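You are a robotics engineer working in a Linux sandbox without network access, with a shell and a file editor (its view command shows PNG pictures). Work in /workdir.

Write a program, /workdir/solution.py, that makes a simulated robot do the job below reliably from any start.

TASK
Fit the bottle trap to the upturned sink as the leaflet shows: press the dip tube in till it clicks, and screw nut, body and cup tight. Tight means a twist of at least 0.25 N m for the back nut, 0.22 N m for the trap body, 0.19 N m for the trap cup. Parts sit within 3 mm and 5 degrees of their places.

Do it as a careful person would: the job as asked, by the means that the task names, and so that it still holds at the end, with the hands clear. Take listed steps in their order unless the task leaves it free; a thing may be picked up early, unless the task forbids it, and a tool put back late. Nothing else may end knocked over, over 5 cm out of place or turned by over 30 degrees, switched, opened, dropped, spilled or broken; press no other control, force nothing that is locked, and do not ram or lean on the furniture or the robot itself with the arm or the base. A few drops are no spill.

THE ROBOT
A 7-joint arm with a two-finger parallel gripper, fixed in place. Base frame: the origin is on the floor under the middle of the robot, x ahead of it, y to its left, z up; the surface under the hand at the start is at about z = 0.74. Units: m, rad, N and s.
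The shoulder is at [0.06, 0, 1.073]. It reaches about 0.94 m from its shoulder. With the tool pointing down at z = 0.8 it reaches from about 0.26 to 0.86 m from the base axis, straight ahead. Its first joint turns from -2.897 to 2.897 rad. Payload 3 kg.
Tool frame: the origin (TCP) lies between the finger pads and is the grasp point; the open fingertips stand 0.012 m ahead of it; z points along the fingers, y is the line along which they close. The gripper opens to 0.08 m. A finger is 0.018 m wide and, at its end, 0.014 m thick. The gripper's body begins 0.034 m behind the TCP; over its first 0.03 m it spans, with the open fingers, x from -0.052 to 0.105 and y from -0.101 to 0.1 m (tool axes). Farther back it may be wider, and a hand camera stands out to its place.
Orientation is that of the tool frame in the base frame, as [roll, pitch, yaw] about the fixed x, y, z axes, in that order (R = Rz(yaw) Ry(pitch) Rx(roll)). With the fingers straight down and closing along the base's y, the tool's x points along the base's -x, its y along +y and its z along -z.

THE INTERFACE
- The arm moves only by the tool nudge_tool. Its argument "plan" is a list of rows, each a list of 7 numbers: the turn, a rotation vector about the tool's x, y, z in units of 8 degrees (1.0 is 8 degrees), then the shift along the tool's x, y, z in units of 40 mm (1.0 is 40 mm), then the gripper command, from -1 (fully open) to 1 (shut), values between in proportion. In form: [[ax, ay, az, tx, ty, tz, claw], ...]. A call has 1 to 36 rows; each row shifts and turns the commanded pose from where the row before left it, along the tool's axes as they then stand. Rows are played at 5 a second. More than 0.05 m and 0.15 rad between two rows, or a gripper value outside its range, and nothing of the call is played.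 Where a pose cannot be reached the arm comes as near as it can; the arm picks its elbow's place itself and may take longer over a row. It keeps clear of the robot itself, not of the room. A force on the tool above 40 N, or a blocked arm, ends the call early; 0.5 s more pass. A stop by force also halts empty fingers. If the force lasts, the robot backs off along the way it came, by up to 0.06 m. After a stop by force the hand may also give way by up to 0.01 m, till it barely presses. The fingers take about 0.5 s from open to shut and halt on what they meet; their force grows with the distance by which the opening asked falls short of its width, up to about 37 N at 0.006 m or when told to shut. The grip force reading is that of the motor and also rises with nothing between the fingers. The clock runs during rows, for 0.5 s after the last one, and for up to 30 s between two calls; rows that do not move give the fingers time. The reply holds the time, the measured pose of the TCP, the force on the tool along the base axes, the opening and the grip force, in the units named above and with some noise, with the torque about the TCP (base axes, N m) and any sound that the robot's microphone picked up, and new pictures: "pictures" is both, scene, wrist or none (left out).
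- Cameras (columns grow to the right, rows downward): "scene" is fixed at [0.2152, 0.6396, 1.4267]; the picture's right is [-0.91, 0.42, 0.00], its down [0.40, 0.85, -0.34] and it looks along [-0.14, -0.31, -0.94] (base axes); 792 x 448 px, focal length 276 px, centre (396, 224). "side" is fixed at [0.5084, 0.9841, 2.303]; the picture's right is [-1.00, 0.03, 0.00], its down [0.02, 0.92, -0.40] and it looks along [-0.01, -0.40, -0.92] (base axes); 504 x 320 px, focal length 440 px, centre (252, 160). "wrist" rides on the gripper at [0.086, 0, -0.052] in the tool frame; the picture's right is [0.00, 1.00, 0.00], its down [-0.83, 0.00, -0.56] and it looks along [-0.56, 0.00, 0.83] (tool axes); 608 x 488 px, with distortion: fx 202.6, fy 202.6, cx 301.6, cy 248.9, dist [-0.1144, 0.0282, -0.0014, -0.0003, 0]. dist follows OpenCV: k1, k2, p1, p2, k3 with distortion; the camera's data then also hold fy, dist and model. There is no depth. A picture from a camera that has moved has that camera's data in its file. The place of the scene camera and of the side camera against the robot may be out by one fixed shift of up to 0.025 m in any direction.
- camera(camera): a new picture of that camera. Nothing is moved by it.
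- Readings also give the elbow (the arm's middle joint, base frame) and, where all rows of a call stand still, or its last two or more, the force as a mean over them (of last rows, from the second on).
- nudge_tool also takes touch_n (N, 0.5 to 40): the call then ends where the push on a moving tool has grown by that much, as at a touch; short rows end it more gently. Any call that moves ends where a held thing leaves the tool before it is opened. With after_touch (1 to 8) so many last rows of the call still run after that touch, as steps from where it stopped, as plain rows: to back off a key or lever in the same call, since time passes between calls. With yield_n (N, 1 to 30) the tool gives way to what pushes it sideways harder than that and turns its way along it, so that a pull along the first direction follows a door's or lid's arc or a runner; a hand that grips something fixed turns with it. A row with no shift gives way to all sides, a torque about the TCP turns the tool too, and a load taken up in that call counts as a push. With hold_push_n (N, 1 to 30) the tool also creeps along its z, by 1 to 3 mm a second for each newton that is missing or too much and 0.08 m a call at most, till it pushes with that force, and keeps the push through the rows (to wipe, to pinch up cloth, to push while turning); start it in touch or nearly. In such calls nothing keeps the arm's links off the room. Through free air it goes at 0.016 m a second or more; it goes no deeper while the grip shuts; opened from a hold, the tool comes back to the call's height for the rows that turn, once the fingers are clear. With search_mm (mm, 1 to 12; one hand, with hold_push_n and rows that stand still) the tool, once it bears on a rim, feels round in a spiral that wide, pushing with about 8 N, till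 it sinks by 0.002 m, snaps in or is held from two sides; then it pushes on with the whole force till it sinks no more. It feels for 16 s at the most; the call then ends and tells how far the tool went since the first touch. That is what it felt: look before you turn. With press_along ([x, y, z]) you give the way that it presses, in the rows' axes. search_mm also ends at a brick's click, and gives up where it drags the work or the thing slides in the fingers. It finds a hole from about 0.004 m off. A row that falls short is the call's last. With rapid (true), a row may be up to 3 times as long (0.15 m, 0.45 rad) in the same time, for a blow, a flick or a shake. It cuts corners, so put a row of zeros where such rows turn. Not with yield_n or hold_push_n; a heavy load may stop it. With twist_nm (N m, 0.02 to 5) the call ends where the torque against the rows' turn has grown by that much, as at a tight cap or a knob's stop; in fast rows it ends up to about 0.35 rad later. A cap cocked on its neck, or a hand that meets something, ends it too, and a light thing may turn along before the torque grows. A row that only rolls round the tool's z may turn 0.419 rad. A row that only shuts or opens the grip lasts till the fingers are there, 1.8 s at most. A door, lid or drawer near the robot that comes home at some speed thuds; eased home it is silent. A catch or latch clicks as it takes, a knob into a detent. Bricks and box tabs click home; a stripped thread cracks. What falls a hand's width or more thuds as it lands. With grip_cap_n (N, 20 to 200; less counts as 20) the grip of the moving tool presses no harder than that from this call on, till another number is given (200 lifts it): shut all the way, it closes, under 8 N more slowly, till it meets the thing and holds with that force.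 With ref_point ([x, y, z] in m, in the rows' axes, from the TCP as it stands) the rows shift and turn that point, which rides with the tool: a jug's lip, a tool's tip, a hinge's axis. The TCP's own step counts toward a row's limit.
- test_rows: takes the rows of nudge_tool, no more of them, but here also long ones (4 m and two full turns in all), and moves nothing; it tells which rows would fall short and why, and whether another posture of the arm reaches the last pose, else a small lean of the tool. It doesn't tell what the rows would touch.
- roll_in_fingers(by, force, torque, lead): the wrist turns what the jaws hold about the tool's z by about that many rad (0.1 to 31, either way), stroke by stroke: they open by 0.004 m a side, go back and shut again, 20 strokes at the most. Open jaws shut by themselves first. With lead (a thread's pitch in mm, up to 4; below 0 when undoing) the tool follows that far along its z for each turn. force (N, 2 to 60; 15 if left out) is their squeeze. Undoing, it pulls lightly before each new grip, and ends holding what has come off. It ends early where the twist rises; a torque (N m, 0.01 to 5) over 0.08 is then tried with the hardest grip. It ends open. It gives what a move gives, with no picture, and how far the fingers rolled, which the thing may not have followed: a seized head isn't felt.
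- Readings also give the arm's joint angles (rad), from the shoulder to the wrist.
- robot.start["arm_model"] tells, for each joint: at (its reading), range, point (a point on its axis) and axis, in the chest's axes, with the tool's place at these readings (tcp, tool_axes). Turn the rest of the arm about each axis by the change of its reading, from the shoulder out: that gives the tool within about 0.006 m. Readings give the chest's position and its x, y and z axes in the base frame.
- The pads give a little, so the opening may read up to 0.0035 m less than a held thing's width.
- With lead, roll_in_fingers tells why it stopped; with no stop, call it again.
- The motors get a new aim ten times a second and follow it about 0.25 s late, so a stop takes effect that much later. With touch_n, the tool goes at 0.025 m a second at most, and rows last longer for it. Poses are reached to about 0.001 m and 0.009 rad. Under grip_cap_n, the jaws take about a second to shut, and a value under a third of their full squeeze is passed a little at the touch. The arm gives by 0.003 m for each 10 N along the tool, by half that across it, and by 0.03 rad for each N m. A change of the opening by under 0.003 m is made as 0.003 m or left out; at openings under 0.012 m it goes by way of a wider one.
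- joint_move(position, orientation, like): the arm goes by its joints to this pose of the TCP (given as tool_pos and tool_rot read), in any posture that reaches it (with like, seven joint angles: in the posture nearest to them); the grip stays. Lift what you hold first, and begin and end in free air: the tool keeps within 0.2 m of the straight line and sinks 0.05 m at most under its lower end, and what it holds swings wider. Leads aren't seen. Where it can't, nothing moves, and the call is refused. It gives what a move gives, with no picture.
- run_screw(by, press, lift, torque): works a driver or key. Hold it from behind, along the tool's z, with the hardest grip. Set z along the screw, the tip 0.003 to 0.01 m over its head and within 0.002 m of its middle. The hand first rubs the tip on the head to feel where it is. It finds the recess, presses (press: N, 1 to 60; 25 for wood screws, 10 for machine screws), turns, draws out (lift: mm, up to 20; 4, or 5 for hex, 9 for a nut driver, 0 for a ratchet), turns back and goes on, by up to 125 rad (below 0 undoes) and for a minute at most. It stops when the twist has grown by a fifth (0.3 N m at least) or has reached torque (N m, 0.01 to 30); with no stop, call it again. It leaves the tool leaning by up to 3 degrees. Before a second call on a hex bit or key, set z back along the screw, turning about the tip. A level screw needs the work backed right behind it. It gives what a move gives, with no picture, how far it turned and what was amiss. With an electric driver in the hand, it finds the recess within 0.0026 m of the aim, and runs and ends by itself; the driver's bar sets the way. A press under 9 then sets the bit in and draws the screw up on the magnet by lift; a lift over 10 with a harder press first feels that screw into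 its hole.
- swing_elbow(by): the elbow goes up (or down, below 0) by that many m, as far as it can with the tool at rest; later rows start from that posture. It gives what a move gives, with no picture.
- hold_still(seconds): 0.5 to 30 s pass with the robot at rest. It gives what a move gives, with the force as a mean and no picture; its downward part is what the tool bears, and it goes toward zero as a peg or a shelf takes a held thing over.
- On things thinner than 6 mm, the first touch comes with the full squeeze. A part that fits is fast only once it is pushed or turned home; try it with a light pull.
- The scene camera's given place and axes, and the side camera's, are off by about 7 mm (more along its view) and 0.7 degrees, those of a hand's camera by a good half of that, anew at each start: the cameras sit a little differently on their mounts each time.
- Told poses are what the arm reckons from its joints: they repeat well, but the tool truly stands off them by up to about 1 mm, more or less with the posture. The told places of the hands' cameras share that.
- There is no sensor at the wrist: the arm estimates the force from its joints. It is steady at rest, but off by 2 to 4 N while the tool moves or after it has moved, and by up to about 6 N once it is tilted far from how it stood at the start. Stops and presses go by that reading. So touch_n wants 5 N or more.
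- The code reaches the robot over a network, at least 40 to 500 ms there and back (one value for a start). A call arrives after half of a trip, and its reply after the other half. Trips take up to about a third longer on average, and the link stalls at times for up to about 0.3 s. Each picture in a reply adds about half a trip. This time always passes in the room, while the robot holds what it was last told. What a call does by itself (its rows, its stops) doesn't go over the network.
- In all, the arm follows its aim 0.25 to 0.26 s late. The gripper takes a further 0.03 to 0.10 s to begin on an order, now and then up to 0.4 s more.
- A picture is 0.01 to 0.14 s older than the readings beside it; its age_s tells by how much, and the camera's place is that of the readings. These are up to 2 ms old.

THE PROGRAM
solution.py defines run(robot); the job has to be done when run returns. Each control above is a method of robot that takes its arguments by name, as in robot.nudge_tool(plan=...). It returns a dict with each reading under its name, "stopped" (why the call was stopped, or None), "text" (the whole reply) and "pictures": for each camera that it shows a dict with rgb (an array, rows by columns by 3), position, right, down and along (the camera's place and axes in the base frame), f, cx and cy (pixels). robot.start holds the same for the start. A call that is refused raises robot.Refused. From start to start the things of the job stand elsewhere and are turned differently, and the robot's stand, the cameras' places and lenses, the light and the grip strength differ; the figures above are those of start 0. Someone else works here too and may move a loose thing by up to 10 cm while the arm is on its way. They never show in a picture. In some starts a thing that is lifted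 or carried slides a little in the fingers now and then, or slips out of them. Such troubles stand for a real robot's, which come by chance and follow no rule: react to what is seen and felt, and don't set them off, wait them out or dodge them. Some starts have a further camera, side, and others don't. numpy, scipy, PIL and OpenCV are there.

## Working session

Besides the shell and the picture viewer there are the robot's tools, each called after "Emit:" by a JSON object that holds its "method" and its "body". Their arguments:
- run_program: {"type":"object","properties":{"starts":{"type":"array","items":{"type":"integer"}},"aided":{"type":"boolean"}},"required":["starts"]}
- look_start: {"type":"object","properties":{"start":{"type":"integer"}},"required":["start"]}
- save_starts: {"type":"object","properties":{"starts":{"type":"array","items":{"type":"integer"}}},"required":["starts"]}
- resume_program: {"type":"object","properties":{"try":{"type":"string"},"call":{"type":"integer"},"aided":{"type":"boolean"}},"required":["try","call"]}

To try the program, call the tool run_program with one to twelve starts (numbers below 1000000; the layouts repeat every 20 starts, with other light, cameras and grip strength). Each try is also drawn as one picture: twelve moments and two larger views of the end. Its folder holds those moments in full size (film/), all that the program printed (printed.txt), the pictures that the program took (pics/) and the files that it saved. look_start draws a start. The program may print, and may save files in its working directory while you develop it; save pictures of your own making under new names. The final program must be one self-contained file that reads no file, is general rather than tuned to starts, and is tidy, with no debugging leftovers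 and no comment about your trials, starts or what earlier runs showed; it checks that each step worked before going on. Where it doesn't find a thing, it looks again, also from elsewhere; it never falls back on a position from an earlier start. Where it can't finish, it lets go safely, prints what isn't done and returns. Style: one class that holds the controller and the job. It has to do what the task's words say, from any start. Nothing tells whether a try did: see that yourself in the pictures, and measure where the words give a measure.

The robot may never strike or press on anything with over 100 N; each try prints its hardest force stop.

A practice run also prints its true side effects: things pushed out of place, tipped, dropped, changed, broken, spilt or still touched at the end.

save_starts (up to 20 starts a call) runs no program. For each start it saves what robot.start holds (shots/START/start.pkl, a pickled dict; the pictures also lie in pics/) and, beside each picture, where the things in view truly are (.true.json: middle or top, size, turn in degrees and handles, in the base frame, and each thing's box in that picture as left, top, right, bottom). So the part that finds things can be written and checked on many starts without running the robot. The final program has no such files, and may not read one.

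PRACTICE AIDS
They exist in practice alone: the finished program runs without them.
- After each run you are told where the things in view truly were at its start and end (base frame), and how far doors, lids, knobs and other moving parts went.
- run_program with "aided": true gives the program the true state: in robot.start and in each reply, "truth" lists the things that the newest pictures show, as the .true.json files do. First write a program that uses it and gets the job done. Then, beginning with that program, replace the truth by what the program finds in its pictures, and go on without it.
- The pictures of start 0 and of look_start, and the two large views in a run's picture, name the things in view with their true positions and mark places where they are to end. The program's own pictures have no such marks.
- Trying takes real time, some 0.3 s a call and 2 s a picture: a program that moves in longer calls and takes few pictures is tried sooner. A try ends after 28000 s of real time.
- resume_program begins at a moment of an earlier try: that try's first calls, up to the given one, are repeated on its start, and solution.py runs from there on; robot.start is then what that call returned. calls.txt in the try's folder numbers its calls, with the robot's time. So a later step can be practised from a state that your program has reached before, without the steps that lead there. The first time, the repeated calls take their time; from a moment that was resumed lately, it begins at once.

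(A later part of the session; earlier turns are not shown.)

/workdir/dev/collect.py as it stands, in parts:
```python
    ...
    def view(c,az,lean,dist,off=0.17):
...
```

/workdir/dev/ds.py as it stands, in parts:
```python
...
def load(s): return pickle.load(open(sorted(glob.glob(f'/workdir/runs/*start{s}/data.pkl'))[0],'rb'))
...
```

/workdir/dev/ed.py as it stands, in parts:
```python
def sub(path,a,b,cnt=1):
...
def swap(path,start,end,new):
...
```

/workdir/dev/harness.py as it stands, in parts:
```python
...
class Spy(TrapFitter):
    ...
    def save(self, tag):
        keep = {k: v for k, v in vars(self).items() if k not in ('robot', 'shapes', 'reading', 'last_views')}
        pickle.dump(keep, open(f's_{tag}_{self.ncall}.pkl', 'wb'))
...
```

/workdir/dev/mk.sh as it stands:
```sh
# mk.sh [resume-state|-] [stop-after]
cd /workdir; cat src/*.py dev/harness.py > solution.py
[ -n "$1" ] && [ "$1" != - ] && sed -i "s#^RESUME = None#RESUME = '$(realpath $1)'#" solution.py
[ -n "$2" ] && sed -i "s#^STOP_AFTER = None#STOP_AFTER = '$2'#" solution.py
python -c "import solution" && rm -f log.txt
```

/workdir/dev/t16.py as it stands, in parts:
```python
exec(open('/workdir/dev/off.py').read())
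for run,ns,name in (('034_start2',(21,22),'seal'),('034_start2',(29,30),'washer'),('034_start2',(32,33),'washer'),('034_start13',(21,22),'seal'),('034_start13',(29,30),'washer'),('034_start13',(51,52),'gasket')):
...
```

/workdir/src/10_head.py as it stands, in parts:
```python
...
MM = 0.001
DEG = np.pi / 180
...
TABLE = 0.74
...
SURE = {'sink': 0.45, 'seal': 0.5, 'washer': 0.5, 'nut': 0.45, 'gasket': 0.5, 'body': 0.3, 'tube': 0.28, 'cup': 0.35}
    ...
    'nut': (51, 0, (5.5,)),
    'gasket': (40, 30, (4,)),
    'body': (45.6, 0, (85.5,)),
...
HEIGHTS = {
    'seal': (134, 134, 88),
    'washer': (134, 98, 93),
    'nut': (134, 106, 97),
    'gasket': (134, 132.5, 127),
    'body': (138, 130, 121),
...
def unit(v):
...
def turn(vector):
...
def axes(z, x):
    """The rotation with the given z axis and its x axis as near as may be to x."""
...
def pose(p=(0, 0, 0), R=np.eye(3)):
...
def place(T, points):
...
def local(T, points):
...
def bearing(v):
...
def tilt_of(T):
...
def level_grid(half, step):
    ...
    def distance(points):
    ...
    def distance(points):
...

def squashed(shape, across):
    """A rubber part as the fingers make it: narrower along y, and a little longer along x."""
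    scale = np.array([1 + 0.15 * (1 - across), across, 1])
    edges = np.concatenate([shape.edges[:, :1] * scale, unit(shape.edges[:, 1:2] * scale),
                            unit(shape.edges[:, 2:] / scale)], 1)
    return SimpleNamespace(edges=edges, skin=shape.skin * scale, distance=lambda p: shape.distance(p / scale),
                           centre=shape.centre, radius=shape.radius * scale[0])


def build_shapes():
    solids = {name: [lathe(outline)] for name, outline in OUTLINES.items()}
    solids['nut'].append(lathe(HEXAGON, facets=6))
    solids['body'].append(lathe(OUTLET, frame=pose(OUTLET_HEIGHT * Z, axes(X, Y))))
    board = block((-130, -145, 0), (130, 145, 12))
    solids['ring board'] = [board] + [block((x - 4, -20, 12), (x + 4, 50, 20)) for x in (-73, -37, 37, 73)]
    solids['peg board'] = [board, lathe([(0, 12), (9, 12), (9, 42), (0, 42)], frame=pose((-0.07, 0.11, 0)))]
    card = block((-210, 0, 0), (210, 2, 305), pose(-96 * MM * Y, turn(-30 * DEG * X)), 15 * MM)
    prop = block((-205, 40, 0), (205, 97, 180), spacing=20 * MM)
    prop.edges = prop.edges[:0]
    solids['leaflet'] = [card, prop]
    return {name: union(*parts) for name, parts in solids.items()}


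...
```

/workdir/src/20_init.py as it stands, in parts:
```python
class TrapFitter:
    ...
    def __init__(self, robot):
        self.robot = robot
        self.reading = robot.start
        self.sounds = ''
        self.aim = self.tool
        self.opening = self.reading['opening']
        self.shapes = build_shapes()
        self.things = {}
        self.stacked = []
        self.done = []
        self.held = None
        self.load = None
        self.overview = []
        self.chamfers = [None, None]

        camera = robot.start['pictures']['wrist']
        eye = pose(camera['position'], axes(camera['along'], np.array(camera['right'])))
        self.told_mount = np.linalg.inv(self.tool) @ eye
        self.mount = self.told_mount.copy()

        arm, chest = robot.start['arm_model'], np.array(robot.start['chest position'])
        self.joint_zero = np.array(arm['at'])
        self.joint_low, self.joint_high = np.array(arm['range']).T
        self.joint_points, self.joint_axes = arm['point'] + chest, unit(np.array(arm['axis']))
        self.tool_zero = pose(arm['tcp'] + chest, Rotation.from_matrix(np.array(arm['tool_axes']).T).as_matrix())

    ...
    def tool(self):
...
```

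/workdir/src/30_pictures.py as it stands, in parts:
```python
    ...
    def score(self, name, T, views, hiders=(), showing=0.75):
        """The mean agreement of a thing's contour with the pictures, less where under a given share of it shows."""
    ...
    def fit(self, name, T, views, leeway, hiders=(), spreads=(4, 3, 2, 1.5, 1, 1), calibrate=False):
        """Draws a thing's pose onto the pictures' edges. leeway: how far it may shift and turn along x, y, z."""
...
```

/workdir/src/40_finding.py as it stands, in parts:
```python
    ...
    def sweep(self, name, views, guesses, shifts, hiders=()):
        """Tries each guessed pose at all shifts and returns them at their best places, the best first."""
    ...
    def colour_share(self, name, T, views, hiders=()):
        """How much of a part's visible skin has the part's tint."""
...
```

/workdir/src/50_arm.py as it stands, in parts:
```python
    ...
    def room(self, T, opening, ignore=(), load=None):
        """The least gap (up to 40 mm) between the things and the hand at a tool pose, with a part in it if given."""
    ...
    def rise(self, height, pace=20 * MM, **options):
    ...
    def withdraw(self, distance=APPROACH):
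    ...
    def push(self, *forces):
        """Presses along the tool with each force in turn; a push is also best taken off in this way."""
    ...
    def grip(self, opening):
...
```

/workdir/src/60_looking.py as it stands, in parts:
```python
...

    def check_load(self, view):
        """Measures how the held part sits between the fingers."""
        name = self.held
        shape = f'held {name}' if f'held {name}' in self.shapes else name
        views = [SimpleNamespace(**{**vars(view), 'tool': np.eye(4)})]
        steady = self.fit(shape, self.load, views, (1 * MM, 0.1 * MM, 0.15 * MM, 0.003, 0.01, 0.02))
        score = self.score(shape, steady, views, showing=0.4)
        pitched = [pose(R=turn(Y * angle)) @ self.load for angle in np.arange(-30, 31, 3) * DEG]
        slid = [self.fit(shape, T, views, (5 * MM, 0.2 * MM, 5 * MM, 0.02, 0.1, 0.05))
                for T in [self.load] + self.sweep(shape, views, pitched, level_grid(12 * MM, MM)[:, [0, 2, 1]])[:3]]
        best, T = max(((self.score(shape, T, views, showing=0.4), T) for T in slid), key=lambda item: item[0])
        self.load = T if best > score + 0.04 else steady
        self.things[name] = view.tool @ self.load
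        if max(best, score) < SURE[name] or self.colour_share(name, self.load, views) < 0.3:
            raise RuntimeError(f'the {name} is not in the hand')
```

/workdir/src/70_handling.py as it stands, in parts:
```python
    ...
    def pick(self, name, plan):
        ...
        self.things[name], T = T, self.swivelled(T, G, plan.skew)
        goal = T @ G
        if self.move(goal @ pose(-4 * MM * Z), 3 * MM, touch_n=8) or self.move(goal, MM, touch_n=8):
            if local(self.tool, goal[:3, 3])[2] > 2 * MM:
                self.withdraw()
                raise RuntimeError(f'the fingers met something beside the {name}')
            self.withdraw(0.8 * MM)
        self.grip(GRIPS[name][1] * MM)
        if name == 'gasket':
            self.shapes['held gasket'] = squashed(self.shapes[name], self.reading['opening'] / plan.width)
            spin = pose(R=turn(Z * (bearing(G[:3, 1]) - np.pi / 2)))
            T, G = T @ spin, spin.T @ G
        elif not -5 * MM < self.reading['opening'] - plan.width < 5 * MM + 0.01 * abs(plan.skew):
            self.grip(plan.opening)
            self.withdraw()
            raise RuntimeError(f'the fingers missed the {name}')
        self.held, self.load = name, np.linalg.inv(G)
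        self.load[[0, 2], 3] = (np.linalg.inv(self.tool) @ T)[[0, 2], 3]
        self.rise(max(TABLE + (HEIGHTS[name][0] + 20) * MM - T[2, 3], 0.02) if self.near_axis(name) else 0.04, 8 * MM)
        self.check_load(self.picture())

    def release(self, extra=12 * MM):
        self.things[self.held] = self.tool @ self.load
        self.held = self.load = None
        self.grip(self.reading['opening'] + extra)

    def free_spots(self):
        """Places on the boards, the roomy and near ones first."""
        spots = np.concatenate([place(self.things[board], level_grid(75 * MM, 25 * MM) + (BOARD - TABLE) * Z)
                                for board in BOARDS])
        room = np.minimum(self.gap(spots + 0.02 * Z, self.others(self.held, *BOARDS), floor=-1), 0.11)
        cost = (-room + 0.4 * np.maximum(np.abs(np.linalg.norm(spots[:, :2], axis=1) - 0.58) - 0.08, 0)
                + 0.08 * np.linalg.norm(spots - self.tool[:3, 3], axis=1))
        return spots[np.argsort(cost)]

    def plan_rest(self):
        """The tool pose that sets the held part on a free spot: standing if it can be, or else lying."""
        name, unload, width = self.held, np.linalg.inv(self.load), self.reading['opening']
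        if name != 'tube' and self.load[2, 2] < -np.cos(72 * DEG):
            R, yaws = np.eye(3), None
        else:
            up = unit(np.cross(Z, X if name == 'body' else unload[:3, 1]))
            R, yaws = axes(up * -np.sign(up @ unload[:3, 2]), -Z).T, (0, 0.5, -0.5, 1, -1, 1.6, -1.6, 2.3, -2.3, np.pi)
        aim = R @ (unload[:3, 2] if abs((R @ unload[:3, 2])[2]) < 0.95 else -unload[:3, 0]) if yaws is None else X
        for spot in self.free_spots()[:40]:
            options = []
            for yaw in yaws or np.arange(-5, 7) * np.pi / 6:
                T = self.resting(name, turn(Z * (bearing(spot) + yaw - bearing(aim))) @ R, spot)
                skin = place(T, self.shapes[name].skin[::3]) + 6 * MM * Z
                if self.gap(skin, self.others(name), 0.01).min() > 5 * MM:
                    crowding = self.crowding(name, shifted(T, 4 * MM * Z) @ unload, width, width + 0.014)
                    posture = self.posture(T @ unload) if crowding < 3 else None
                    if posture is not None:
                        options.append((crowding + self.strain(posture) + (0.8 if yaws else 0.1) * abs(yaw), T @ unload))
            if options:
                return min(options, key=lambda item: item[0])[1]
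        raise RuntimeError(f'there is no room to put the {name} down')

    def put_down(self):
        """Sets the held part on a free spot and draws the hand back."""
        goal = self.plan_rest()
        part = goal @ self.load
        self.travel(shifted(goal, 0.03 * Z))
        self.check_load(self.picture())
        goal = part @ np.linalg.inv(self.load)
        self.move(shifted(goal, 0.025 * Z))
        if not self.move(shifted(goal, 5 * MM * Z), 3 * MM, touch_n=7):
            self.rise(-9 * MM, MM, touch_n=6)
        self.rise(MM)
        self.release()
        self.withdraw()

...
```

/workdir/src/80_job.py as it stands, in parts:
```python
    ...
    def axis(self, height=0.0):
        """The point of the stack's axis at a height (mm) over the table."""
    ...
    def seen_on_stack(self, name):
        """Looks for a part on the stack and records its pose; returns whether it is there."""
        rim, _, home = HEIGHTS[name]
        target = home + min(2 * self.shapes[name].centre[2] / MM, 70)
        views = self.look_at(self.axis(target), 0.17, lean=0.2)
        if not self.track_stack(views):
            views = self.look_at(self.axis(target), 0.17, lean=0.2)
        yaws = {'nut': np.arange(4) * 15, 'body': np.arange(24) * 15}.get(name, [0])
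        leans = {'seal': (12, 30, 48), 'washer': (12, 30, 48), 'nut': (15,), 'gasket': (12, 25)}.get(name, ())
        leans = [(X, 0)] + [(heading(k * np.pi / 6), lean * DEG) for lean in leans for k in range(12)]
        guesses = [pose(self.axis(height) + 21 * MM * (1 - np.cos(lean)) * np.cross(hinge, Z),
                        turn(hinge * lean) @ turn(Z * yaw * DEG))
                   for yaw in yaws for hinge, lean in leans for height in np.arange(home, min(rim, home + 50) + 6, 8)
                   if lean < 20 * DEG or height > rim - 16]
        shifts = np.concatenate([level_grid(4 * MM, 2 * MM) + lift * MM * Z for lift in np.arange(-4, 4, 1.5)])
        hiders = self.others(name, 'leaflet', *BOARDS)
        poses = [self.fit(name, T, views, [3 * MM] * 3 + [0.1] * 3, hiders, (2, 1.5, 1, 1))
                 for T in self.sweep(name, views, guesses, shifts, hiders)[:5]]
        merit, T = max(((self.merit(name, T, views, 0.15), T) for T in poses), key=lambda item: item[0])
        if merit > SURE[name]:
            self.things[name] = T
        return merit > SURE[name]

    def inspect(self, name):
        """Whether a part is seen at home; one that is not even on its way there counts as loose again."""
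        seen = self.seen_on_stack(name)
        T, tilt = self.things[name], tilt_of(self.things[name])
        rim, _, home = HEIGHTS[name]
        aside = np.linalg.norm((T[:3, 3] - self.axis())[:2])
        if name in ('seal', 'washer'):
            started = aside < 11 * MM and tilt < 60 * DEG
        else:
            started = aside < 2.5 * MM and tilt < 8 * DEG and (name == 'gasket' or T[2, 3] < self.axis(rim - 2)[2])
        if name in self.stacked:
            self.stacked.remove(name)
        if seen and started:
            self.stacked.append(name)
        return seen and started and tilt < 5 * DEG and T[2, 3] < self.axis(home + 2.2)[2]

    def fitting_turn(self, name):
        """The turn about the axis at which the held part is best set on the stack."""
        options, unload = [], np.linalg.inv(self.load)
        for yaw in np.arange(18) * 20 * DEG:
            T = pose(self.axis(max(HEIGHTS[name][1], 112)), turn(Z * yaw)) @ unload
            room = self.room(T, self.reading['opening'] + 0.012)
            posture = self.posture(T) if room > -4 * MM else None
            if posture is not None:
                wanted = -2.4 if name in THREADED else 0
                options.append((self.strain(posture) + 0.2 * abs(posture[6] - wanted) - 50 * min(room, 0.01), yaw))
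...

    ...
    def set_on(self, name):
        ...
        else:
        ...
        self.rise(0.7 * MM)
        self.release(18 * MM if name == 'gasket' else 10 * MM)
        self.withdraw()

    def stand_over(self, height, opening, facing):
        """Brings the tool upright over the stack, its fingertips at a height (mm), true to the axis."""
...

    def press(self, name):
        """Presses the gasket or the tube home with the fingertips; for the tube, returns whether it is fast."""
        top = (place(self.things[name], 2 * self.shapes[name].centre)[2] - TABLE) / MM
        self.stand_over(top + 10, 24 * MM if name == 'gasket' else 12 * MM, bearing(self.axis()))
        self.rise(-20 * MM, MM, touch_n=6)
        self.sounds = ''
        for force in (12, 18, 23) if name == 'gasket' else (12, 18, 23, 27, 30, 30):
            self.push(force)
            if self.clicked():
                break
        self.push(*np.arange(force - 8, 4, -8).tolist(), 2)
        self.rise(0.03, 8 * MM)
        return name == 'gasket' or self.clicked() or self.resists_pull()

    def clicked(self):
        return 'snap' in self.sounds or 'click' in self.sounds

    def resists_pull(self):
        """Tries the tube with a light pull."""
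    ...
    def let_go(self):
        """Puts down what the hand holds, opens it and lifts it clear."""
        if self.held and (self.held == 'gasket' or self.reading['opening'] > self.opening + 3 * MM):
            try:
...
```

```bash
cd /workdir; cat dev/ed.py; cat > /tmp/p.py <<'EOF'
import sys; sys.path.insert(0,'/workdir/dev')
from ed import sub, swap
sub('src/10_head.py', "'gasket': (40, 30, (4,)),", "'gasket': (40, 0, (4,)),")
swap('src/10_head.py', 'def squashed(', 'def build_shapes', '''def squashed(shape, across):
    """A rubber part as the fingers make it: narrower along y."""
    scale = np.array([1, across, 1])
    edges = np.concatenate([shape.edges[:, :1] * scale, unit(shape.edges[:, 1:2] * scale),
                            unit(shape.edges[:, 2:] / scale)], 1)
    return SimpleNamespace(edges=edges, skin=shape.skin * scale, distance=lambda p: shape.distance(p / scale),
                           centre=shape.centre, radius=shape.radius)


''')
sub('src/20_init.py', "        self.load = None\n", "        self.load = None\n        self.span = None\n")
swap('src/60_looking.py', '    def check_load(', None, '''    def check_load(self, view):
        """Measures how the held part sits between the fingers."""
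        name = shape = self.held
        if name == 'gasket':
            shape = 'held gasket'
            self.shapes[shape] = squashed(self.shapes[name], max(view.opening / self.span, 0.2))
        views = [SimpleNamespace(**{**vars(view), 'tool': np.eye(4)})]
        steady = self.fit(shape, self.load, views, (1 * MM, 0.1 * MM, 0.15 * MM, 0.003, 0.01, 0.02))
        pitched = [pose(R=turn(Y * angle)) @ self.load for angle in np.arange(-30, 31, 3) * DEG]
        slid = [self.fit(shape, T, views, (5 * MM, 0.2 * MM, 5 * MM, 0.02, 0.1, 0.05))
                for T in [self.load] + self.sweep(shape, views, pitched, level_grid(12 * MM, MM)[:, [0, 2, 1]])[:3]]
        pad = level_grid(12 * MM, 2 * MM)[:, [0, 2, 1]] * [0.75, 1, 1] + view.opening / 2 * Y
        slid = [T for T in slid if self.shapes[shape].distance(local(T, pad)).min() < 2.5 * MM]
        score, self.load = max(((self.score(shape, T, views, showing=0.4) - 0.04 * (T is not steady), T)
                                for T in [steady] + slid), key=lambda item: item[0])
        self.things[name] = view.tool @ self.load
        if score < SURE[name] or self.colour_share(name, self.load, views) < 0.3 or view.opening < self.opening + 2 * MM:
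            raise RuntimeError(f'the {name} is not in the hand')
''')
swap('src/70_handling.py', "        if name == 'gasket':\n            self.shapes['held", "        self.load[[0, 2], 3]", '''        least = (0.25 if name == 'gasket' else 1) * plan.width - 5 * MM
        if not least < self.reading['opening'] < plan.width + 5 * MM + 0.01 * abs(plan.skew):
            self.grip(plan.opening)
            self.withdraw()
            raise RuntimeError(f'the fingers missed the {name}')
        if name == 'gasket':
            spin = pose(R=turn(Z * (bearing(G[:3, 1]) - np.pi / 2)))
            T, G = T @ spin, spin.T @ G
        self.held, self.load, self.span = name, np.linalg.inv(G), plan.width
''')
swap('src/70_handling.py', "    def release(", "    def free_spots", '''    def release(self):
        self.things[self.held] = self.tool @ self.load
        self.held = self.load = None
        self.grip(self.span + 11 * MM)

''')
sub('src/70_handling.py', "np.linalg.inv(self.load), self.reading['opening']", "np.linalg.inv(self.load), self.span")
sub('src/80_job.py', "self.room(T, self.reading['opening'] + 0.012)", "self.room(T, self.span + 11 * MM)")
sub('src/80_job.py', "self.release(18 * MM if name == 'gasket' else 10 * MM)", "self.release()")
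sub('src/80_job.py', "if self.held and (self.held == 'gasket' or self.reading['opening'] > self.opening + 3 * MM):", "if self.held and self.reading['opening'] > self.opening + 2 * MM:")
sub('src/80_job.py', '''        merit, T = max(((self.merit(name, T, views, 0.15), T) for T in poses), key=lambda item: item[0])
        if merit''', '''        poses += [self.fit(name, pose(T[:3, 3], axes(Z, T[:3, 0])), views, (MM, MM, 2 * MM, 0.001, 0.001, 0.05), hiders,
                           (1.5, 1, 1)) for T in poses[:2]]
        merit, T = max(((self.merit(name, T, views, 0.15) + 0.03 * (tilt_of(T) < DEG), T) for T in poses),
                       key=lambda item: item[0])
        if merit''')
swap('src/80_job.py', "        if name in ('seal', 'washer'):\n            started", "        if name in self.stacked:\n            self.stacked.remove(name)\n        if seen", '''        if name in ('seal', 'washer'):
            started = aside < 11 * MM and tilt < 60 * DEG
        else:
            started = aside < 2.5 * MM and tilt < 8 * DEG and (name == 'gasket' or T[2, 3] < self.axis(rim - 2)[2])
''')
sub('src/80_job.py', "return seen and started and tilt < 5 * DEG and T[2, 3] < self.axis(home + 2.2)[2]", "return seen and started and tilt < 11 * DEG and T[2, 3] < self.axis(home + 3.5)[2]")
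swap('src/80_job.py', "    def press(", "    def clicked", '''    def press(self, name):
        """Presses the gasket or the tube with the fingertips; returns whether it has gone home."""
        length = 2 * self.shapes[name].centre[2]
        top = (place(self.things[name], length * Z)[2] - TABLE) / MM
        self.stand_over(top + 10, 24 * MM if name == 'gasket' else 12 * MM, bearing(self.axis()))
        self.rise(-20 * MM, MM, touch_n=6)
        self.sounds = ''
        for force in (12, 18, 23, 27, 30, 30):
            self.push(force)
            down = self.tool[2, 3] - 12 * MM - length < self.axis(HEIGHTS[name][2] + 1.5)[2]
            home = self.clicked() if name == 'tube' else down and force > 20
            if home:
                break
        self.push(*np.arange(force - 8, 4, -8).tolist(), 2)
        self.rise(0.03, 8 * MM)
        return home or name == 'tube' and self.resists_pull()

''')
EOF
python /tmp/p.py; ls runs/034_start13/*.pkl | grep s_; python - <<'EOF'
import pickle
import sys; sys.path.insert(0,'/workdir')
p='/workdir/runs/034_start13/s_gasket_148.pkl'
EOF
sh dev/mk.sh runs/034_start13/s_gasket_148.pkl
```

```text
def sub(path,a,b,cnt=1):
    path='/workdir/'+path
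    s=open(path).read(); assert a in s,(path,a); open(path,'w').write(s.replace(a,b,cnt))
def swap(path,start,end,new):
    path='/workdir/'+path
    s=open(path).read(); a=s.index(start); b=s.index(end,a+1) if end else len(s); open(path,'w').write(s[:a]+new+s[b:])
runs/034_start13/s_gasket_148.pkl
runs/034_start13/s_nut_82.pkl
runs/034_start13/s_seal_28.pkl
runs/034_start13/s_washer_54.pkl
```

Emit:
{"method": "resume_program", "body": {"try": "034_start13", "call": 148, "aided": true}}

```text
start 13: the program crashed; ended at 298 s after 0 calls; force stops 0; side effects: none; picture: runs/036_start13/film.png
truly, at the start (base frame, m): upturned steel sink middle [0.441, 0.226, 0.807], turned -72.0 degrees; rubber seal middle [0.265, 0.466, 0.762], turned -38.0 degrees; plastic washer middle [0.179, 0.534, 0.762], turned -38.0 degrees; stepped gasket middle [0.155, 0.464, 0.757], turned 29.0 degrees; back nut middle [0.346, 0.503, 0.759], turned 29.0 degrees; trap body middle [0.7, 0.087, 0.777], turned -141.0 degrees; dip tube middle [0.61, 0.051, 0.765], turned -96.0 degrees; trap cup middle [0.855, 0.025, 0.778], turned -68.0 degrees; parts board middle [0.213, 0.488, 0.75], turned -38.0 degrees
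truly, at the end (base frame, m): upturned steel sink middle [0.441, 0.227, 0.807], turned -70.0 degrees; rubber seal middle [0.442, 0.227, 0.83], turned -157.0 degrees; plastic washer middle [0.44, 0.227, 0.835], turned -57.0 degrees; stepped gasket middle [0.155, 0.464, 0.757], turned 29.0 degrees; back nut middle [0.441, 0.227, 0.844], turned -166.0 degrees; trap body middle [0.7, 0.087, 0.777], turned -141.0 degrees; dip tube middle [0.61, 0.051, 0.765], turned -96.0 degrees; trap cup middle [0.855, 0.025, 0.778], turned -68.0 degrees; leaflet middle [0.675, 0.516, 0.873], turned -40.0 degrees; parts board middle [0.704, 0.039, 0.761], turned -45.0 degrees; parts board middle [0.213, 0.488, 0.75], turned -38.0 degrees
seal: fitted
washer: fitted
nut: fitted
Traceback (most recent call last):
  File "solution.py", line 1612, in run
    try: f.run()
         ~~~~~^^
  File "solution.py", line 1503, in run
    self.install(name)
    ~~~~~~~~~~~~^^^^^^
  File "solution.py", line 1609, in <lambda>
    f.install = lambda name: None if name in f.done else inner(name)
                                                         ~~~~~^^^^^^
  File "solution.py", line 1573, in outer
    if method == 'install': self.save(a[0])
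                            ~~~~~~~~~^^^^^^
  File "solution.py", line 1564, in save
    pickle.dump(keep, open(f's_{tag}_{self.ncall}.pkl', 'wb'))
    ~~~~~~~~~~~^^^^^^^^^^^^^^^^^^^^^^^^^^^^^^^^^^^^^^^^^^^^^^^
AttributeError: Can't get local object 'run.<locals>.<lambda>'
```

```bash
cd /workdir; sed -i "s/if k not in ('robot', 'shapes', 'reading', 'last_views')}/if k not in ('robot', 'shapes', 'reading', 'last_views') and not callable(v)}/" dev/harness.py; sh dev/mk.sh runs/034_start13/s_gasket_148.pkl
```

```text
(no output)
```

Emit:
{"method": "resume_program", "body": {"try": "034_start13", "call": 148, "aided": true}}

```text
start 13: the program ran to its end; ended at 1801 s after 738 calls; force stops 0; side effects: none; picture: runs/037_start13/film.png
truly, at the start (base frame, m): upturned steel sink middle [0.441, 0.226, 0.807], turned -72.0 degrees; rubber seal middle [0.265, 0.466, 0.762], turned -38.0 degrees; plastic washer middle [0.179, 0.534, 0.762], turned -38.0 degrees; stepped gasket middle [0.155, 0.464, 0.757], turned 29.0 degrees; back nut middle [0.346, 0.503, 0.759], turned 29.0 degrees; trap body middle [0.7, 0.087, 0.777], turned -141.0 degrees; dip tube middle [0.61, 0.051, 0.765], turned -96.0 degrees; trap cup middle [0.855, 0.025, 0.778], turned -68.0 degrees; parts board middle [0.213, 0.488, 0.75], turned -38.0 degrees
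truly, at the end (base frame, m): upturned steel sink middle [0.441, 0.227, 0.807], turned -70.0 degrees; rubber seal middle [0.443, 0.227, 0.83], turned -157.0 degrees; stepped gasket middle [0.442, 0.228, 0.872], turned -4.0 degrees; back nut middle [0.441, 0.227, 0.844], turned -166.0 degrees; trap body middle [0.452, 0.218, 0.909], turned -40.0 degrees; dip tube middle [0.319, 0.502, 0.764], turned -155.0 degrees; trap cup middle [0.855, 0.025, 0.778], turned -68.0 degrees; parts board middle [0.213, 0.488, 0.75], turned -38.0 degrees; leaflet middle [0.675, 0.516, 0.873], turned -40.0 degrees
seal: fitted
washer: fitted
nut: fitted
gasket: fitted
body: fitted
tube: the tube does not come to rest over the sink
tube: the tube does not come to rest over the sink
tube: the tube does not come to rest over the sink
tube: the tube does not come to rest over the sink
tube: the tube does not come to rest over the sink
tube: the tube does not come to rest over the sink
tube: the tube does not come to rest over the sink
tube: the tube does not come to rest over the sink
tube: the tube does not come to rest over the sink
Stopped: the tube could not be fitted. Not done: tube, cup.
calls 886 pics 281 clock 1800.6 real 2005
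```

```bash
cd /workdir; grep -v '\] *\. ' runs/037_start13/log.txt | sed -n 1,175p | cut -c1-240
```

```text
[148 298s]  > install gasket
[148 298s]    > fetch gasket
[148 298s]      > locate gasket
[148 298s]        > confirm_loose gasket [155.9 464.5 758. ]
[152 305s]          < match gasket = [0.956,[155.8 464.6 751.7]]  (1s)
[152 305s]        < confirm_loose = True gasket at [155.8 464.4 758. ] tilt 1.9 err [0.8 0.4 1. ] true tilt 0 (6s)
[152 305s]      < locate = None  (6s)
[152 305s]      < plan_grasp gasket = plan(cost 0.7 slant 0 h 16 op 56 skew 0)  (1s)
[152 305s]      > pick gasket plan(cost 0.7 slant 0 h 16 op 56 skew 0)
[160 318s]        < check_load view = None gasket at [155.7 463.8 796.6] tilt 1.9 err [-0.3  0.8  0.6] true tilt 2 load [ 0.7 -0.  17.4] axis [  -0.4   -0.  -100. ] (0s)
[160 318s]      < pick = None  (14s)
[160 318s]    < fetch = None  (21s)
[160 318s]    > set_on gasket
[160 318s]      > hover gasket
[163 323s]        < check_load view = None gasket at [441.6 226.4 909.5] tilt 0.2 err [-0.4 -0.6  0.5] true tilt 2 load [ 0.7 -0.  17.4] axis [  -0.4   -0.  -100. ] (0s)
[163 323s]        < track_sink [view] = True sink at [441.4 226.7 807. ] tilt 0.0 err [ 0.4 -0.3 -0. ] true tilt 0 (0s)
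[165 325s]        < check_load view = None gasket at [441.1 227.  888.6] tilt 0.2 err [ 0.1 -0.  -0.4] true tilt 2 load [ 0.7 -0.  17.4] axis [  -0.5   -0.  -100. ] (0s)
[165 325s]        < track_sink [view] = True sink at [441.7 227.1 807. ] tilt 0.0 err [ 0.7  0.1 -0. ] true tilt 0 (0s)
[165 325s]      < hover = arr  (11s)
[167 328s]      < lower 132.000 = 132.028  (2s)
[170 332s]    < set_on = None  (20s)
[170 332s]    > inspect gasket
[170 332s]      > seen_on_stack gasket
[174 339s]        < track_sink [view,view] = True sink at [442.1 226.9 807. ] tilt 0.0 err [ 1.1 -0.1 -0. ] true tilt 0 (0s)
[174 339s]      < seen_on_stack = True gasket at [442.  227.2 876.9] tilt 0.0 err [ 1.   0.2 -0.1] true tilt 2 sink at [442.1 226.9 807. ] tilt 0.0 err [ 1.1 -0.1 -0. ] true tilt 0 (6s)
[174 339s]    < inspect = False  (6s)
[174 339s]    > press gasket
[174 339s]      > stand_over 152.418 0.024 0.474
[178 344s]        < track_sink [view] = True sink at [441.3 226.9 807. ] tilt 0.0 err [ 0.3 -0.1 -0. ] true tilt 0 (0s)
[179 345s]      < stand_over = None  (4s)
[187 362s]    < press = True  (53s)
[187 362s]    > inspect gasket
[187 362s]      > seen_on_stack gasket
[191 368s]        < track_sink [view,view] = True sink at [441.9 226.8 807. ] tilt 0.0 err [ 0.9 -0.2 -0. ] true tilt 0 (0s)
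[191 368s]      < seen_on_stack = True gasket at [442.2 227.2 872.9] tilt 0.0 err [0.2 0.2 0.9] true tilt 0 sink at [441.9 226.8 807. ] tilt 0.0 err [ 0.9 -0.2 -0. ] true tilt 0 (6s)
[191 368s]    < inspect = True  (6s)
[191 368s]  < install = None  (106s)
[191 368s]  > install body
[191 368s]    > fetch body
[191 368s]      > locate body
[191 368s]        > confirm_loose body [701.   86.5 777.2]
[195 376s]          < match body = [0.584,[741.7  58.2 778.9]]  (2s)
[195 376s]        < confirm_loose = True body at [700.9  86.7 779.4] tilt 88.8 err [ 0.9 -0.3  2.4] true tilt 89 (8s)
[195 376s]      < locate = None  (8s)
[195 376s]      < plan_grasp body = None  (0s)
[195 376s]      < plan_grasp body = plan(cost 0.1 slant 58 h 99 op 62 skew 0)  (0s)
[195 376s]      > pick body plan(cost 0.1 slant 58 h 99 op 62 skew 0)
[204 393s]        < check_load view = None body at [701.1  87.1 816.5] tilt 88.5 err [ 1.1  1.1 -0.5] true tilt 89 load [83.1  1.1 55. ] axis [-84.6  -1.6 -53.3] (0s)
[204 393s]      < pick = None  (15s)
[204 393s]      > put_down
[204 393s]        < plan_rest = [717.8 -73.3 851.6]  (0s)
[208 400s]        < check_load view = None body at [705.7 -67.2 830.5] tilt 0.2 err [0.7 0.8 0.5] true tilt 1 load [82.9  1.  55.1] axis [-84.6  -1.3 -53.3] (0s)
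[214 409s]      < put_down = None  (21s)
[214 409s]      > locate body
[214 409s]        > confirm_loose body [706.3 -67.8 801. ]
[219 417s]          < match body = [0.646,[719.3 -72.4 752.4]]  (2s)
[219 417s]        < confirm_loose = True body at [706.2 -69.  800.4] tilt 0.2 err [ 1.2 -0.   0.4] true tilt 0 (9s)
[219 417s]      < locate = None  (9s)
[219 417s]      < plan_grasp body = plan(cost 0.1 slant 0 h 98 op 62 skew 0)  (0s)
[219 417s]      > pick body plan(cost 0.1 slant 0 h 98 op 62 skew 0)
[227 432s]        < check_load view = None body at [706.  -69.5 840.9] tilt 0.4 err [ 1.  -0.5 -0.1] true tilt 0 load [ 0.  -0.  97.5] axis [   0.3   -0.1 -100. ] (0s)
[227 432s]      < pick = None  (15s)
[227 432s]    < fetch = None  (68s)
[227 432s]    > set_on body
[227 432s]      > hover body
[229 437s]        < check_load view = None body at [452.  218.3 956. ] tilt 0.3 err [ 0.   0.3 -0. ] true tilt 0 load [ 0.   0.  97.5] axis [   0.4   -0.2 -100. ] (0s)
[229 437s]        < track_sink [view] = True sink at [441.8 226.5 807. ] tilt 0.0 err [ 0.8 -0.5 -0. ] true tilt 0 (0s)
[231 439s]        < check_load view = None body at [451.9 218.  934.9] tilt 0.2 err [-0.1  1.  -0.1] true tilt 0 load [ 0.1  0.1 97.5] axis [   0.4   -0.3 -100. ] (0s)
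[231 439s]        < track_sink [view] = True sink at [441.5 226.5 807. ] tilt 0.0 err [ 0.5 -0.5 -0. ] true tilt 0 (0s)
[231 439s]      < hover = arr  (13s)
[233 444s]      < lower 127.000 = 130.323  (5s)
[233 444s]    < set_on = None  (20s)
[233 444s]    > screw body
[235 454s]      > regrip body
[239 460s]      < regrip = None  (7s)
[241 470s]      > regrip body
[245 476s]      < regrip = None  (5s)
[247 486s]      > regrip body
[251 492s]      < regrip = None  (5s)
[253 501s]      > regrip body
[257 507s]      < regrip = None  (7s)
[259 517s]      > regrip body
[263 523s]      < regrip = None  (7s)
[264 535s]      > tighten body
[281 558s]      < tighten = True  (71s)
[283 561s]    < screw = True  (274s)
[283 561s]    > inspect body
[283 561s]      > seen_on_stack body
[287 568s]        < track_sink [view,view] = True sink at [442.4 227.1 807. ] tilt 0.0 err [ 1.4  0.1 -0. ] true tilt 0 (0s)
[287 568s]      < seen_on_stack = True body at [452.6 218.7 909. ] tilt 0.3 err [0.6 0.7 0. ] true tilt 0 sink at [442.4 227.1 807. ] tilt 0.0 err [ 1.4  0.1 -0. ] true tilt 0 (7s)
[287 568s]    < inspect = True  (7s)
[287 568s]  < install = None  (368s)
[287 568s]  > install tube
[287 568s]    > fetch tube
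[287 568s]      > locate tube
[287 568s]        > confirm_loose tube [611.6  50.5 765.1]
[291 577s]          < match tube = [0.637,[561.8  51.  764.7]]  (0s)
[291 577s]        < confirm_loose = True tube at [610.6  45.8 765.7] tilt 90.8 err [ 0.6 -0.2  1.7] true tilt 90 (6s)
[291 577s]      < locate = None  (6s)
[291 577s]      < plan_grasp tube = plan(cost 0.7 slant 63 h 91 op 42 skew 0)  (0s)
[291 577s]      < plan_grasp tube = plan(cost 1.0 slant 63 h 91 op 42 skew 0)  (0s)
[291 577s]      > pick tube plan(cost 0.7 slant 63 h 91 op 42 skew 0)
[300 590s]        < check_load view = None tube at [609.1  45.2 802.6] tilt 86.8 err [-0.9 -0.8 -1.4] true tilt 90 load [75.6  1.2 51.1] axis [-85.7  -2.3 -51.4] (0s)
[300 590s]      < pick = None  (11s)
[300 590s]      > measure_chamfer
[302 593s]        < check_load view = None tube at [664.3 222.7 870.3] tilt 65.7 err [ 0.3 -0.3 -1.7] true tilt 69 load [75.6  1.3 51. ] axis [-85.8  -2.5 -51.2] (0s)
[302 593s]        < chamfer view = 0.198  (0s)
[302 593s]      < measure_chamfer = 0.198  (6s)
[302 593s]      > put_down
[302 593s]        < plan_rest = [693.5  98.1 769.9]  (0s)
[304 597s]        < check_load view = None tube at [653.   91.4 795.2] tilt 91.2 err [ 0.  -0.6 -0.8] true tilt 93 load [-8.6 -0.9 -0.4] axis [84.9  2.  52.8] (0s)
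[310 606s]      < put_down = None  (16s)
[310 606s]      > locate tube
[310 606s]        > confirm_loose tube [652.3  91.2 767. ]
[315 613s]          < match tube = [0.679,[604.2  83.6 764.2]]  (0s)
[315 613s]        < confirm_loose = True tube at [652.7  91.2 765.5] tilt 89.5 err [0.7 0.2 1.5] true tilt 90 (6s)
[315 613s]      < locate = None  (6s)
[315 613s]      < plan_grasp tube = plan(cost 1.0 slant 63 h 91 op 42 skew 0)  (0s)
[315 613s]      > pick tube plan(cost 1.0 slant 63 h 91 op 42 skew 0)
[324 627s]        < check_load view = None tube at [653.4  92.  802.2] tilt 88.9 err [ 1.4  0.  -1.8] true tilt 90 load [76.2 -0.4 49.1] axis [-88.4   0.6 -46.7] (0s)
[324 627s]      < pick = None  (11s)
[324 627s]      > measure_chamfer
[326 634s]        < check_load view = None tube at [664.9 221.4 867.8] tilt 68.7 err [-0.1  0.4 -1.2] true tilt 110 load [76.2 -0.4 49.1] axis [-88.5   0.5 -46.6] (0s)
[326 634s]        < chamfer view = -0.180  (0s)
[326 634s]      < measure_chamfer = -0.180  (10s)
[326 634s]      > put_down
[326 634s]        < plan_rest = [692.9  96.9 772.9]  (0s)
[328 638s]        < check_load view = None tube at [652.6  91.7 794.4] tilt 90.1 err [-0.4 -0.3 -1.6] true tilt 89 load [-11.1   0.2   3.3] axis [88.4 -0.6 46.7] (0s)
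[334 648s]      < put_down = None  (15s)
[334 648s]      > locate tube
[334 648s]        > confirm_loose tube [651.9  91.5 764. ]
[339 655s]          < match tube = [0.660,[604.2  85.4 764.6]]  (0s)
[339 655s]        < confirm_loose = True tube at [652.8  91.6 765.3] tilt 88.5 err [ 0.8 -0.4  1.3] true tilt 90 (5s)
[339 655s]      < locate = None  (5s)
[339 655s]      < plan_grasp tube = plan(cost 0.9 slant 63 h 91 op 42 skew 0)  (0s)
[339 655s]      > pick tube plan(cost 0.9 slant 63 h 91 op 42 skew 0)
[348 670s]        < check_load view = None tube at [653.7  93.  802.3] tilt 86.6 err [ 1.7  1.  -1.7] true tilt 90 load [77.2 -0.  50.8] axis [-87.4  -0.  -48.5] (0s)
[348 670s]      < pick = None  (11s)
[348 670s]    < fetch = None  (97s)
[348 670s]    > set_on tube
[348 670s]      > hover tube
[352 678s]        < check_load view = None tube at [ 441.9  227.1 1035.6] tilt 0.5 err [-1.1  1.1 -1.4] true tilt 3 load [77.1  0.2 50.8] axis [-87.5  -0.5 -48.5] (0s)
[352 678s]        < track_sink [view] = False sink at [442.4 227.1 807. ] tilt 0.0 err [ 1.4  0.1 -0. ] true tilt 0 (0s)
[352 678s]        > locate_sink
[356 686s]          < track_sink [view,view] = True sink at [442.5 227.6 807. ] tilt 0.0 err [ 1.5  0.6 -0. ] true tilt 0 (0s)
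[356 686s]        < locate_sink = None  (11s)
[358 692s]        < check_load view = None tube at [ 442.2  227.4 1036. ] tilt 0.1 err [-0.8  1.4 -1. ] true tilt 3 load [77.2  0.2 50.8] axis [-87.5  -0.5 -48.5] (0s)
[358 692s]        < track_sink [view] = False sink at [442.5 227.6 807. ] tilt 0.0 err [ 1.5  0.6 -0. ] true tilt 0 (0s)
[358 692s]        > locate_sink
[362 700s]          < track_sink [view,view] = True sink at [442.4 227.4 807. ] tilt 0.0 err [ 1.4  0.4 -0. ] true tilt 0 (0s)
[362 700s]        < locate_sink = None  (11s)
[364 706s]        < check_load view = None tube at [ 442.6  227.2 1035.8] tilt 0.1 err [-0.4  1.2 -1.2] true tilt 3 load [77.2  0.1 50.8] axis [-87.4  -0.5 -48.5] (0s)
[364 706s]        < track_sink [view] = False sink at [442.4 227.4 807. ] tilt 0.0 err [ 1.4  0.4 -0. ] true tilt 0 (0s)
[364 706s]        > locate_sink
[368 714s]          < track_sink [view,view] = True sink at [442.6 227.  807. ] tilt 0.0 err [ 1.6  0.  -0. ] true tilt 0 (0s)
[368 714s]        < locate_sink = None  (11s)
[370 720s]        < check_load view = None tube at [ 442.4  227.9 1035.7] tilt 0.3 err [-0.6  1.9 -1.3] true tilt 3 load [77.2  0.2 50.8] axis [-87.4  -0.6 -48.5] (0s)
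[370 720s]        < track_sink [view] = False sink at [442.6 227.  807. ] tilt 0.0 err [ 1.6  0.  -0. ] true tilt 0 (0s)
[370 720s]        > locate_sink
[374 728s]          < track_sink [view,view] = True sink at [442.3 226.9 807. ] tilt 0.0 err [ 1.3 -0.1 -0. ] true tilt 0 (0s)
[374 728s]        < locate_sink = None  (11s)
[376 735s]        < check_load view = None tube at [ 442.2  227.2 1035.9] tilt 0.1 err [-0.8  1.2 -1.1] true tilt 3 load [77.3  0.1 50.8] axis [-87.5  -0.5 -48.4] (0s)
[376 735s]        < track_sink [view] = False sink at [442.3 226.9 807. ] tilt 0.0 err [ 1.3 -0.1 -0. ] true tilt 0 (0s)
[376 735s]        > locate_sink
[380 742s]          < track_sink [view,view] = True sink at [442.3 227.2 807. ] tilt 0.0 err [ 1.3  0.2 -0. ] true tilt 0 (0s)
[380 742s]        < locate_sink = None  (12s)
[382 749s]        < check_load view = None tube at [ 441.8  227.7 1035.7] tilt 0.2 err [-0.2  1.7 -1.3] true tilt 3 load [77.3  0.1 50.8] axis [-87.5  -0.6 -48.4] (0s)
[382 749s]        < track_sink [view] = False sink at [442.3 227.2 807. ] tilt 0.0 err [ 1.3  0.2 -0. ] true tilt 0 (0s)
[382 749s]        > locate_sink
[386 756s]          < track_sink [view,view] = True sink at [442.3 227.3 807. ] tilt 0.0 err [ 1.3  0.3 -0. ] true tilt 0 (0s)
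[386 756s]        < locate_sink = None  (10s)
[386 756s]      < hover = RAISED RuntimeError('the tube does not come to rest over the sink')  (124s)
[386 756s]    < set_on = RAISED RuntimeError('the tube does not come to rest over the sink')  (124s)
[386 756s]    > let_go
[386 756s]      > put_down
```

```bash
cd /workdir; sed -n '/> screw body/,/< screw/p' runs/037_start13/log.txt | grep '\. ' | cut -c1-200 | tail -32; ls runs/037_start13 | grep '^o.*tube' | head -20; python dev/ov.py 037_start13 'o*tube*' 0 16
```

```text
[252 499s]      . nudge 35 {'hold_push_n': 14, 'twist_nm': 0.38} p [441.5 227.  960.3] e [-0.   0.5  0. ] F [-5.6 -2.5 15. ] tz 0.10 op 45.8 j7 1.58  
[253 501s]      . nudge 7 {'hold_push_n': 2} p [441.5 227.  960.4] e [-0.   0.5  0. ] F [-1.4  0.2  0.7] tz 0.13 op 45.8 j7 1.58  
[254 502s]        . nudge 1  p [441.6 226.9 960.4] e [0.1 0.4 0. ] F [-0.1 -0.1  0.2] tz 0.10 op 63.7 j7 1.58  
[255 505s]        . nudge 11  p [441.5 226.4 960.3] e [-0.  -0.1 -0.1] F [0.9 0.8 0. ] tz -0.11 op 63.7 j7 -2.56  
[256 506s]        . nudge 1  p [441.5 226.4 960.3] e [-0.  -0.1 -0.4] F [1.1 0.8 0. ] tz -0.09 op 63.7 j7 -2.55  
[257 507s]        . nudge 1  p [441.5 226.9 960.4] e [-0.   0.4 -0.3] F [0.6 1.1 0.1] tz -0.08 op 45.4 j7 -2.55  
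[258 515s]      . nudge 35 {'hold_push_n': 14, 'twist_nm': 0.38} p [441.5 226.8 958.7] e [-0.   0.3  0. ] F [-3.  -2.3 15.1] tz 0.03 op 45.4 j7 1.59  
[259 517s]      . nudge 7 {'hold_push_n': 2} p [441.4 226.8 958.8] e [-0.1  0.3  0. ] F [0.9 0.2 1.3] tz 0.04 op 45.4 j7 1.59  
[260 518s]        . nudge 1  p [441.4 226.7 958.7] e [-0.1  0.2 -0.1] F [0.4 0.7 0.1] tz -0.05 op 63.7 j7 1.60  
[261 521s]        . nudge 11  p [441.2 226.5 958.8] e [-0.3  0.   0. ] F [-1.5  0.6  0.7] tz -0.07 op 63.7 j7 -2.56  
[262 522s]        . nudge 1  p [441.2 226.5 958.8] e [-0.3  0.  -0.3] F [-1.5  0.7  0.7] tz -0.09 op 63.7 j7 -2.55  
[263 523s]        . nudge 1  p [441.2 227.  958.8] e [-0.3  0.5 -0.3] F [-1.8  0.4  0.9] tz -0.21 op 45.4 j7 -2.56  
[264 535s]      . nudge 35 {'hold_push_n': 14, 'twist_nm': 0.38} p [441.5 227.  957.4] e [0. 0. 0.] F [-2.1 -0.1  2.6] tz -0.21 op 45.4 j7 1.44 stopped in row 35: the torque grew by the amount asked; 
[265 536s]        . nudge 4 {'hold_push_n': 16} p [441.5 227.  957.4] e [0. 0. 0.] F [-4.7 -2.9 17.4] tz 0.20 op 45.4 j7 1.46  
[266 538s]        . nudge 4 {'hold_push_n': 16} p [441.5 227.  957.4] e [0. 0. 0.] F [-4.1 -2.  13.8] tz 0.32 op 45.4 j7 1.49  
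[267 539s]        . nudge 4 {'hold_push_n': 16} p [441.5 227.1 957.4] e [ 0.   0.1 -0. ] F [-4.9 -2.6 15.8] tz 0.40 op 45.4 j7 1.50  
[268 540s]        . nudge 4 {'hold_push_n': 16} p [441.5 227.1 957.4] e [ 0.   0.1 -0. ] F [-5.4 -2.7 16.1] tz 0.41 op 45.4 j7 1.51  
[269 542s]        . nudge 4 {'hold_push_n': 16} p [441.6 227.1 957.4] e [0.1 0.1 0. ] F [-5.7 -3.  16.6] tz 0.42 op 45.4 j7 1.53  
[270 543s]        . nudge 4 {'hold_push_n': 16} p [441.6 227.1 957.4] e [0.1 0.1 0. ] F [-5.2 -3.2 16.8] tz 0.35 op 45.4 j7 1.54  
[271 544s]        . nudge 4 {'hold_push_n': 16} p [441.6 227.2 957.4] e [0.1 0.2 0. ] F [-4.9 -4.  17.4] tz 0.39 op 45.4 j7 1.56  
[272 546s]        . nudge 4 {'hold_push_n': 16} p [441.6 227.2 957.4] e [0.1 0.2 0. ] F [-4.  -2.3 14.8] tz 0.37 op 45.4 j7 1.57  
[273 547s]        . nudge 4 {'hold_push_n': 16} p [441.6 227.2 957.3] e [0.1 0.2 0. ] F [-5.  -2.3 16.7] tz 0.37 op 45.4 j7 1.59  
[274 548s]        . nudge 4 {'hold_push_n': 16} p [441.6 227.2 957.3] e [0.1 0.2 0. ] F [-4.7 -1.7 16.9] tz 0.39 op 45.4 j7 1.60  
[275 550s]        . nudge 4 {'hold_push_n': 16} p [441.6 227.2 957.3] e [0.1 0.2 0. ] F [-4.  -2.1 15.1] tz 0.34 op 45.4 j7 1.62  
[276 551s]        . nudge 4 {'hold_push_n': 16} p [441.7 227.2 957.3] e [0.2 0.2 0. ] F [-4.2 -2.5 15.4] tz 0.35 op 45.4 j7 1.63  
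[277 552s]        . nudge 4 {'hold_push_n': 16} p [441.7 227.2 957.3] e [0.2 0.2 0. ] F [-5.  -2.3 18. ] tz 0.46 op 45.4 j7 1.65  
[278 554s]        . nudge 4 {'hold_push_n': 16} p [441.7 227.2 957.3] e [0.2 0.2 0. ] F [-4.2 -2.1 16.4] tz 0.43 op 45.4 j7 1.66  
[279 555s]        . nudge 4 {'hold_push_n': 16} p [441.8 227.1 957.3] e [0.3 0.1 0. ] F [-4.  -2.9 16.2] tz 0.61 op 45.8 j7 1.67  
[280 556s]        . nudge 4 {'hold_push_n': 16} p [441.9 226.8 957.4] e [ 0.4 -0.2  0. ] F [-4.1 -3.2 15.4] tz 0.57 op 45.8 j7 1.69  
[281 558s]        . nudge 7 {'hold_push_n': 2} p [441.9 226.8 957.4] e [ 0.4 -0.2  0. ] F [-0.3  0.1  1.2] tz 0.57 op 45.8 j7 1.69  
[282 559s]      . nudge 1  p [441.9 226.7 957.3] e [ 0.4 -0.3 -0.1] F [1.2 1.  0.7] tz -0.02 op 63.7 j7 1.70  
[283 561s]      . nudge 6  p [441.6 227.4 997.6] e [0.1 0.4 0.2] F [0.7 1.1 1.5] tz -0.20 op 63.7 j7 1.68  
o042_loose_tube.jpg
o043_loose_tube.jpg
o044_load_tube.jpg
o045_load_tube.jpg
o046_load_tube.jpg
o047_loose_tube.jpg
o048_loose_tube.jpg
o049_load_tube.jpg
o050_load_tube.jpg
o051_load_tube.jpg
o052_loose_tube.jpg
o053_loose_tube.jpg
o054_load_tube.jpg
o055_load_tube.jpg
o056_load_tube.jpg
o057_load_tube.jpg
o058_load_tube.jpg
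o059_load_tube.jpg
o060_load_tube.jpg
o061_load_tube.jpg
/workdir/runs/037_start13 100
```

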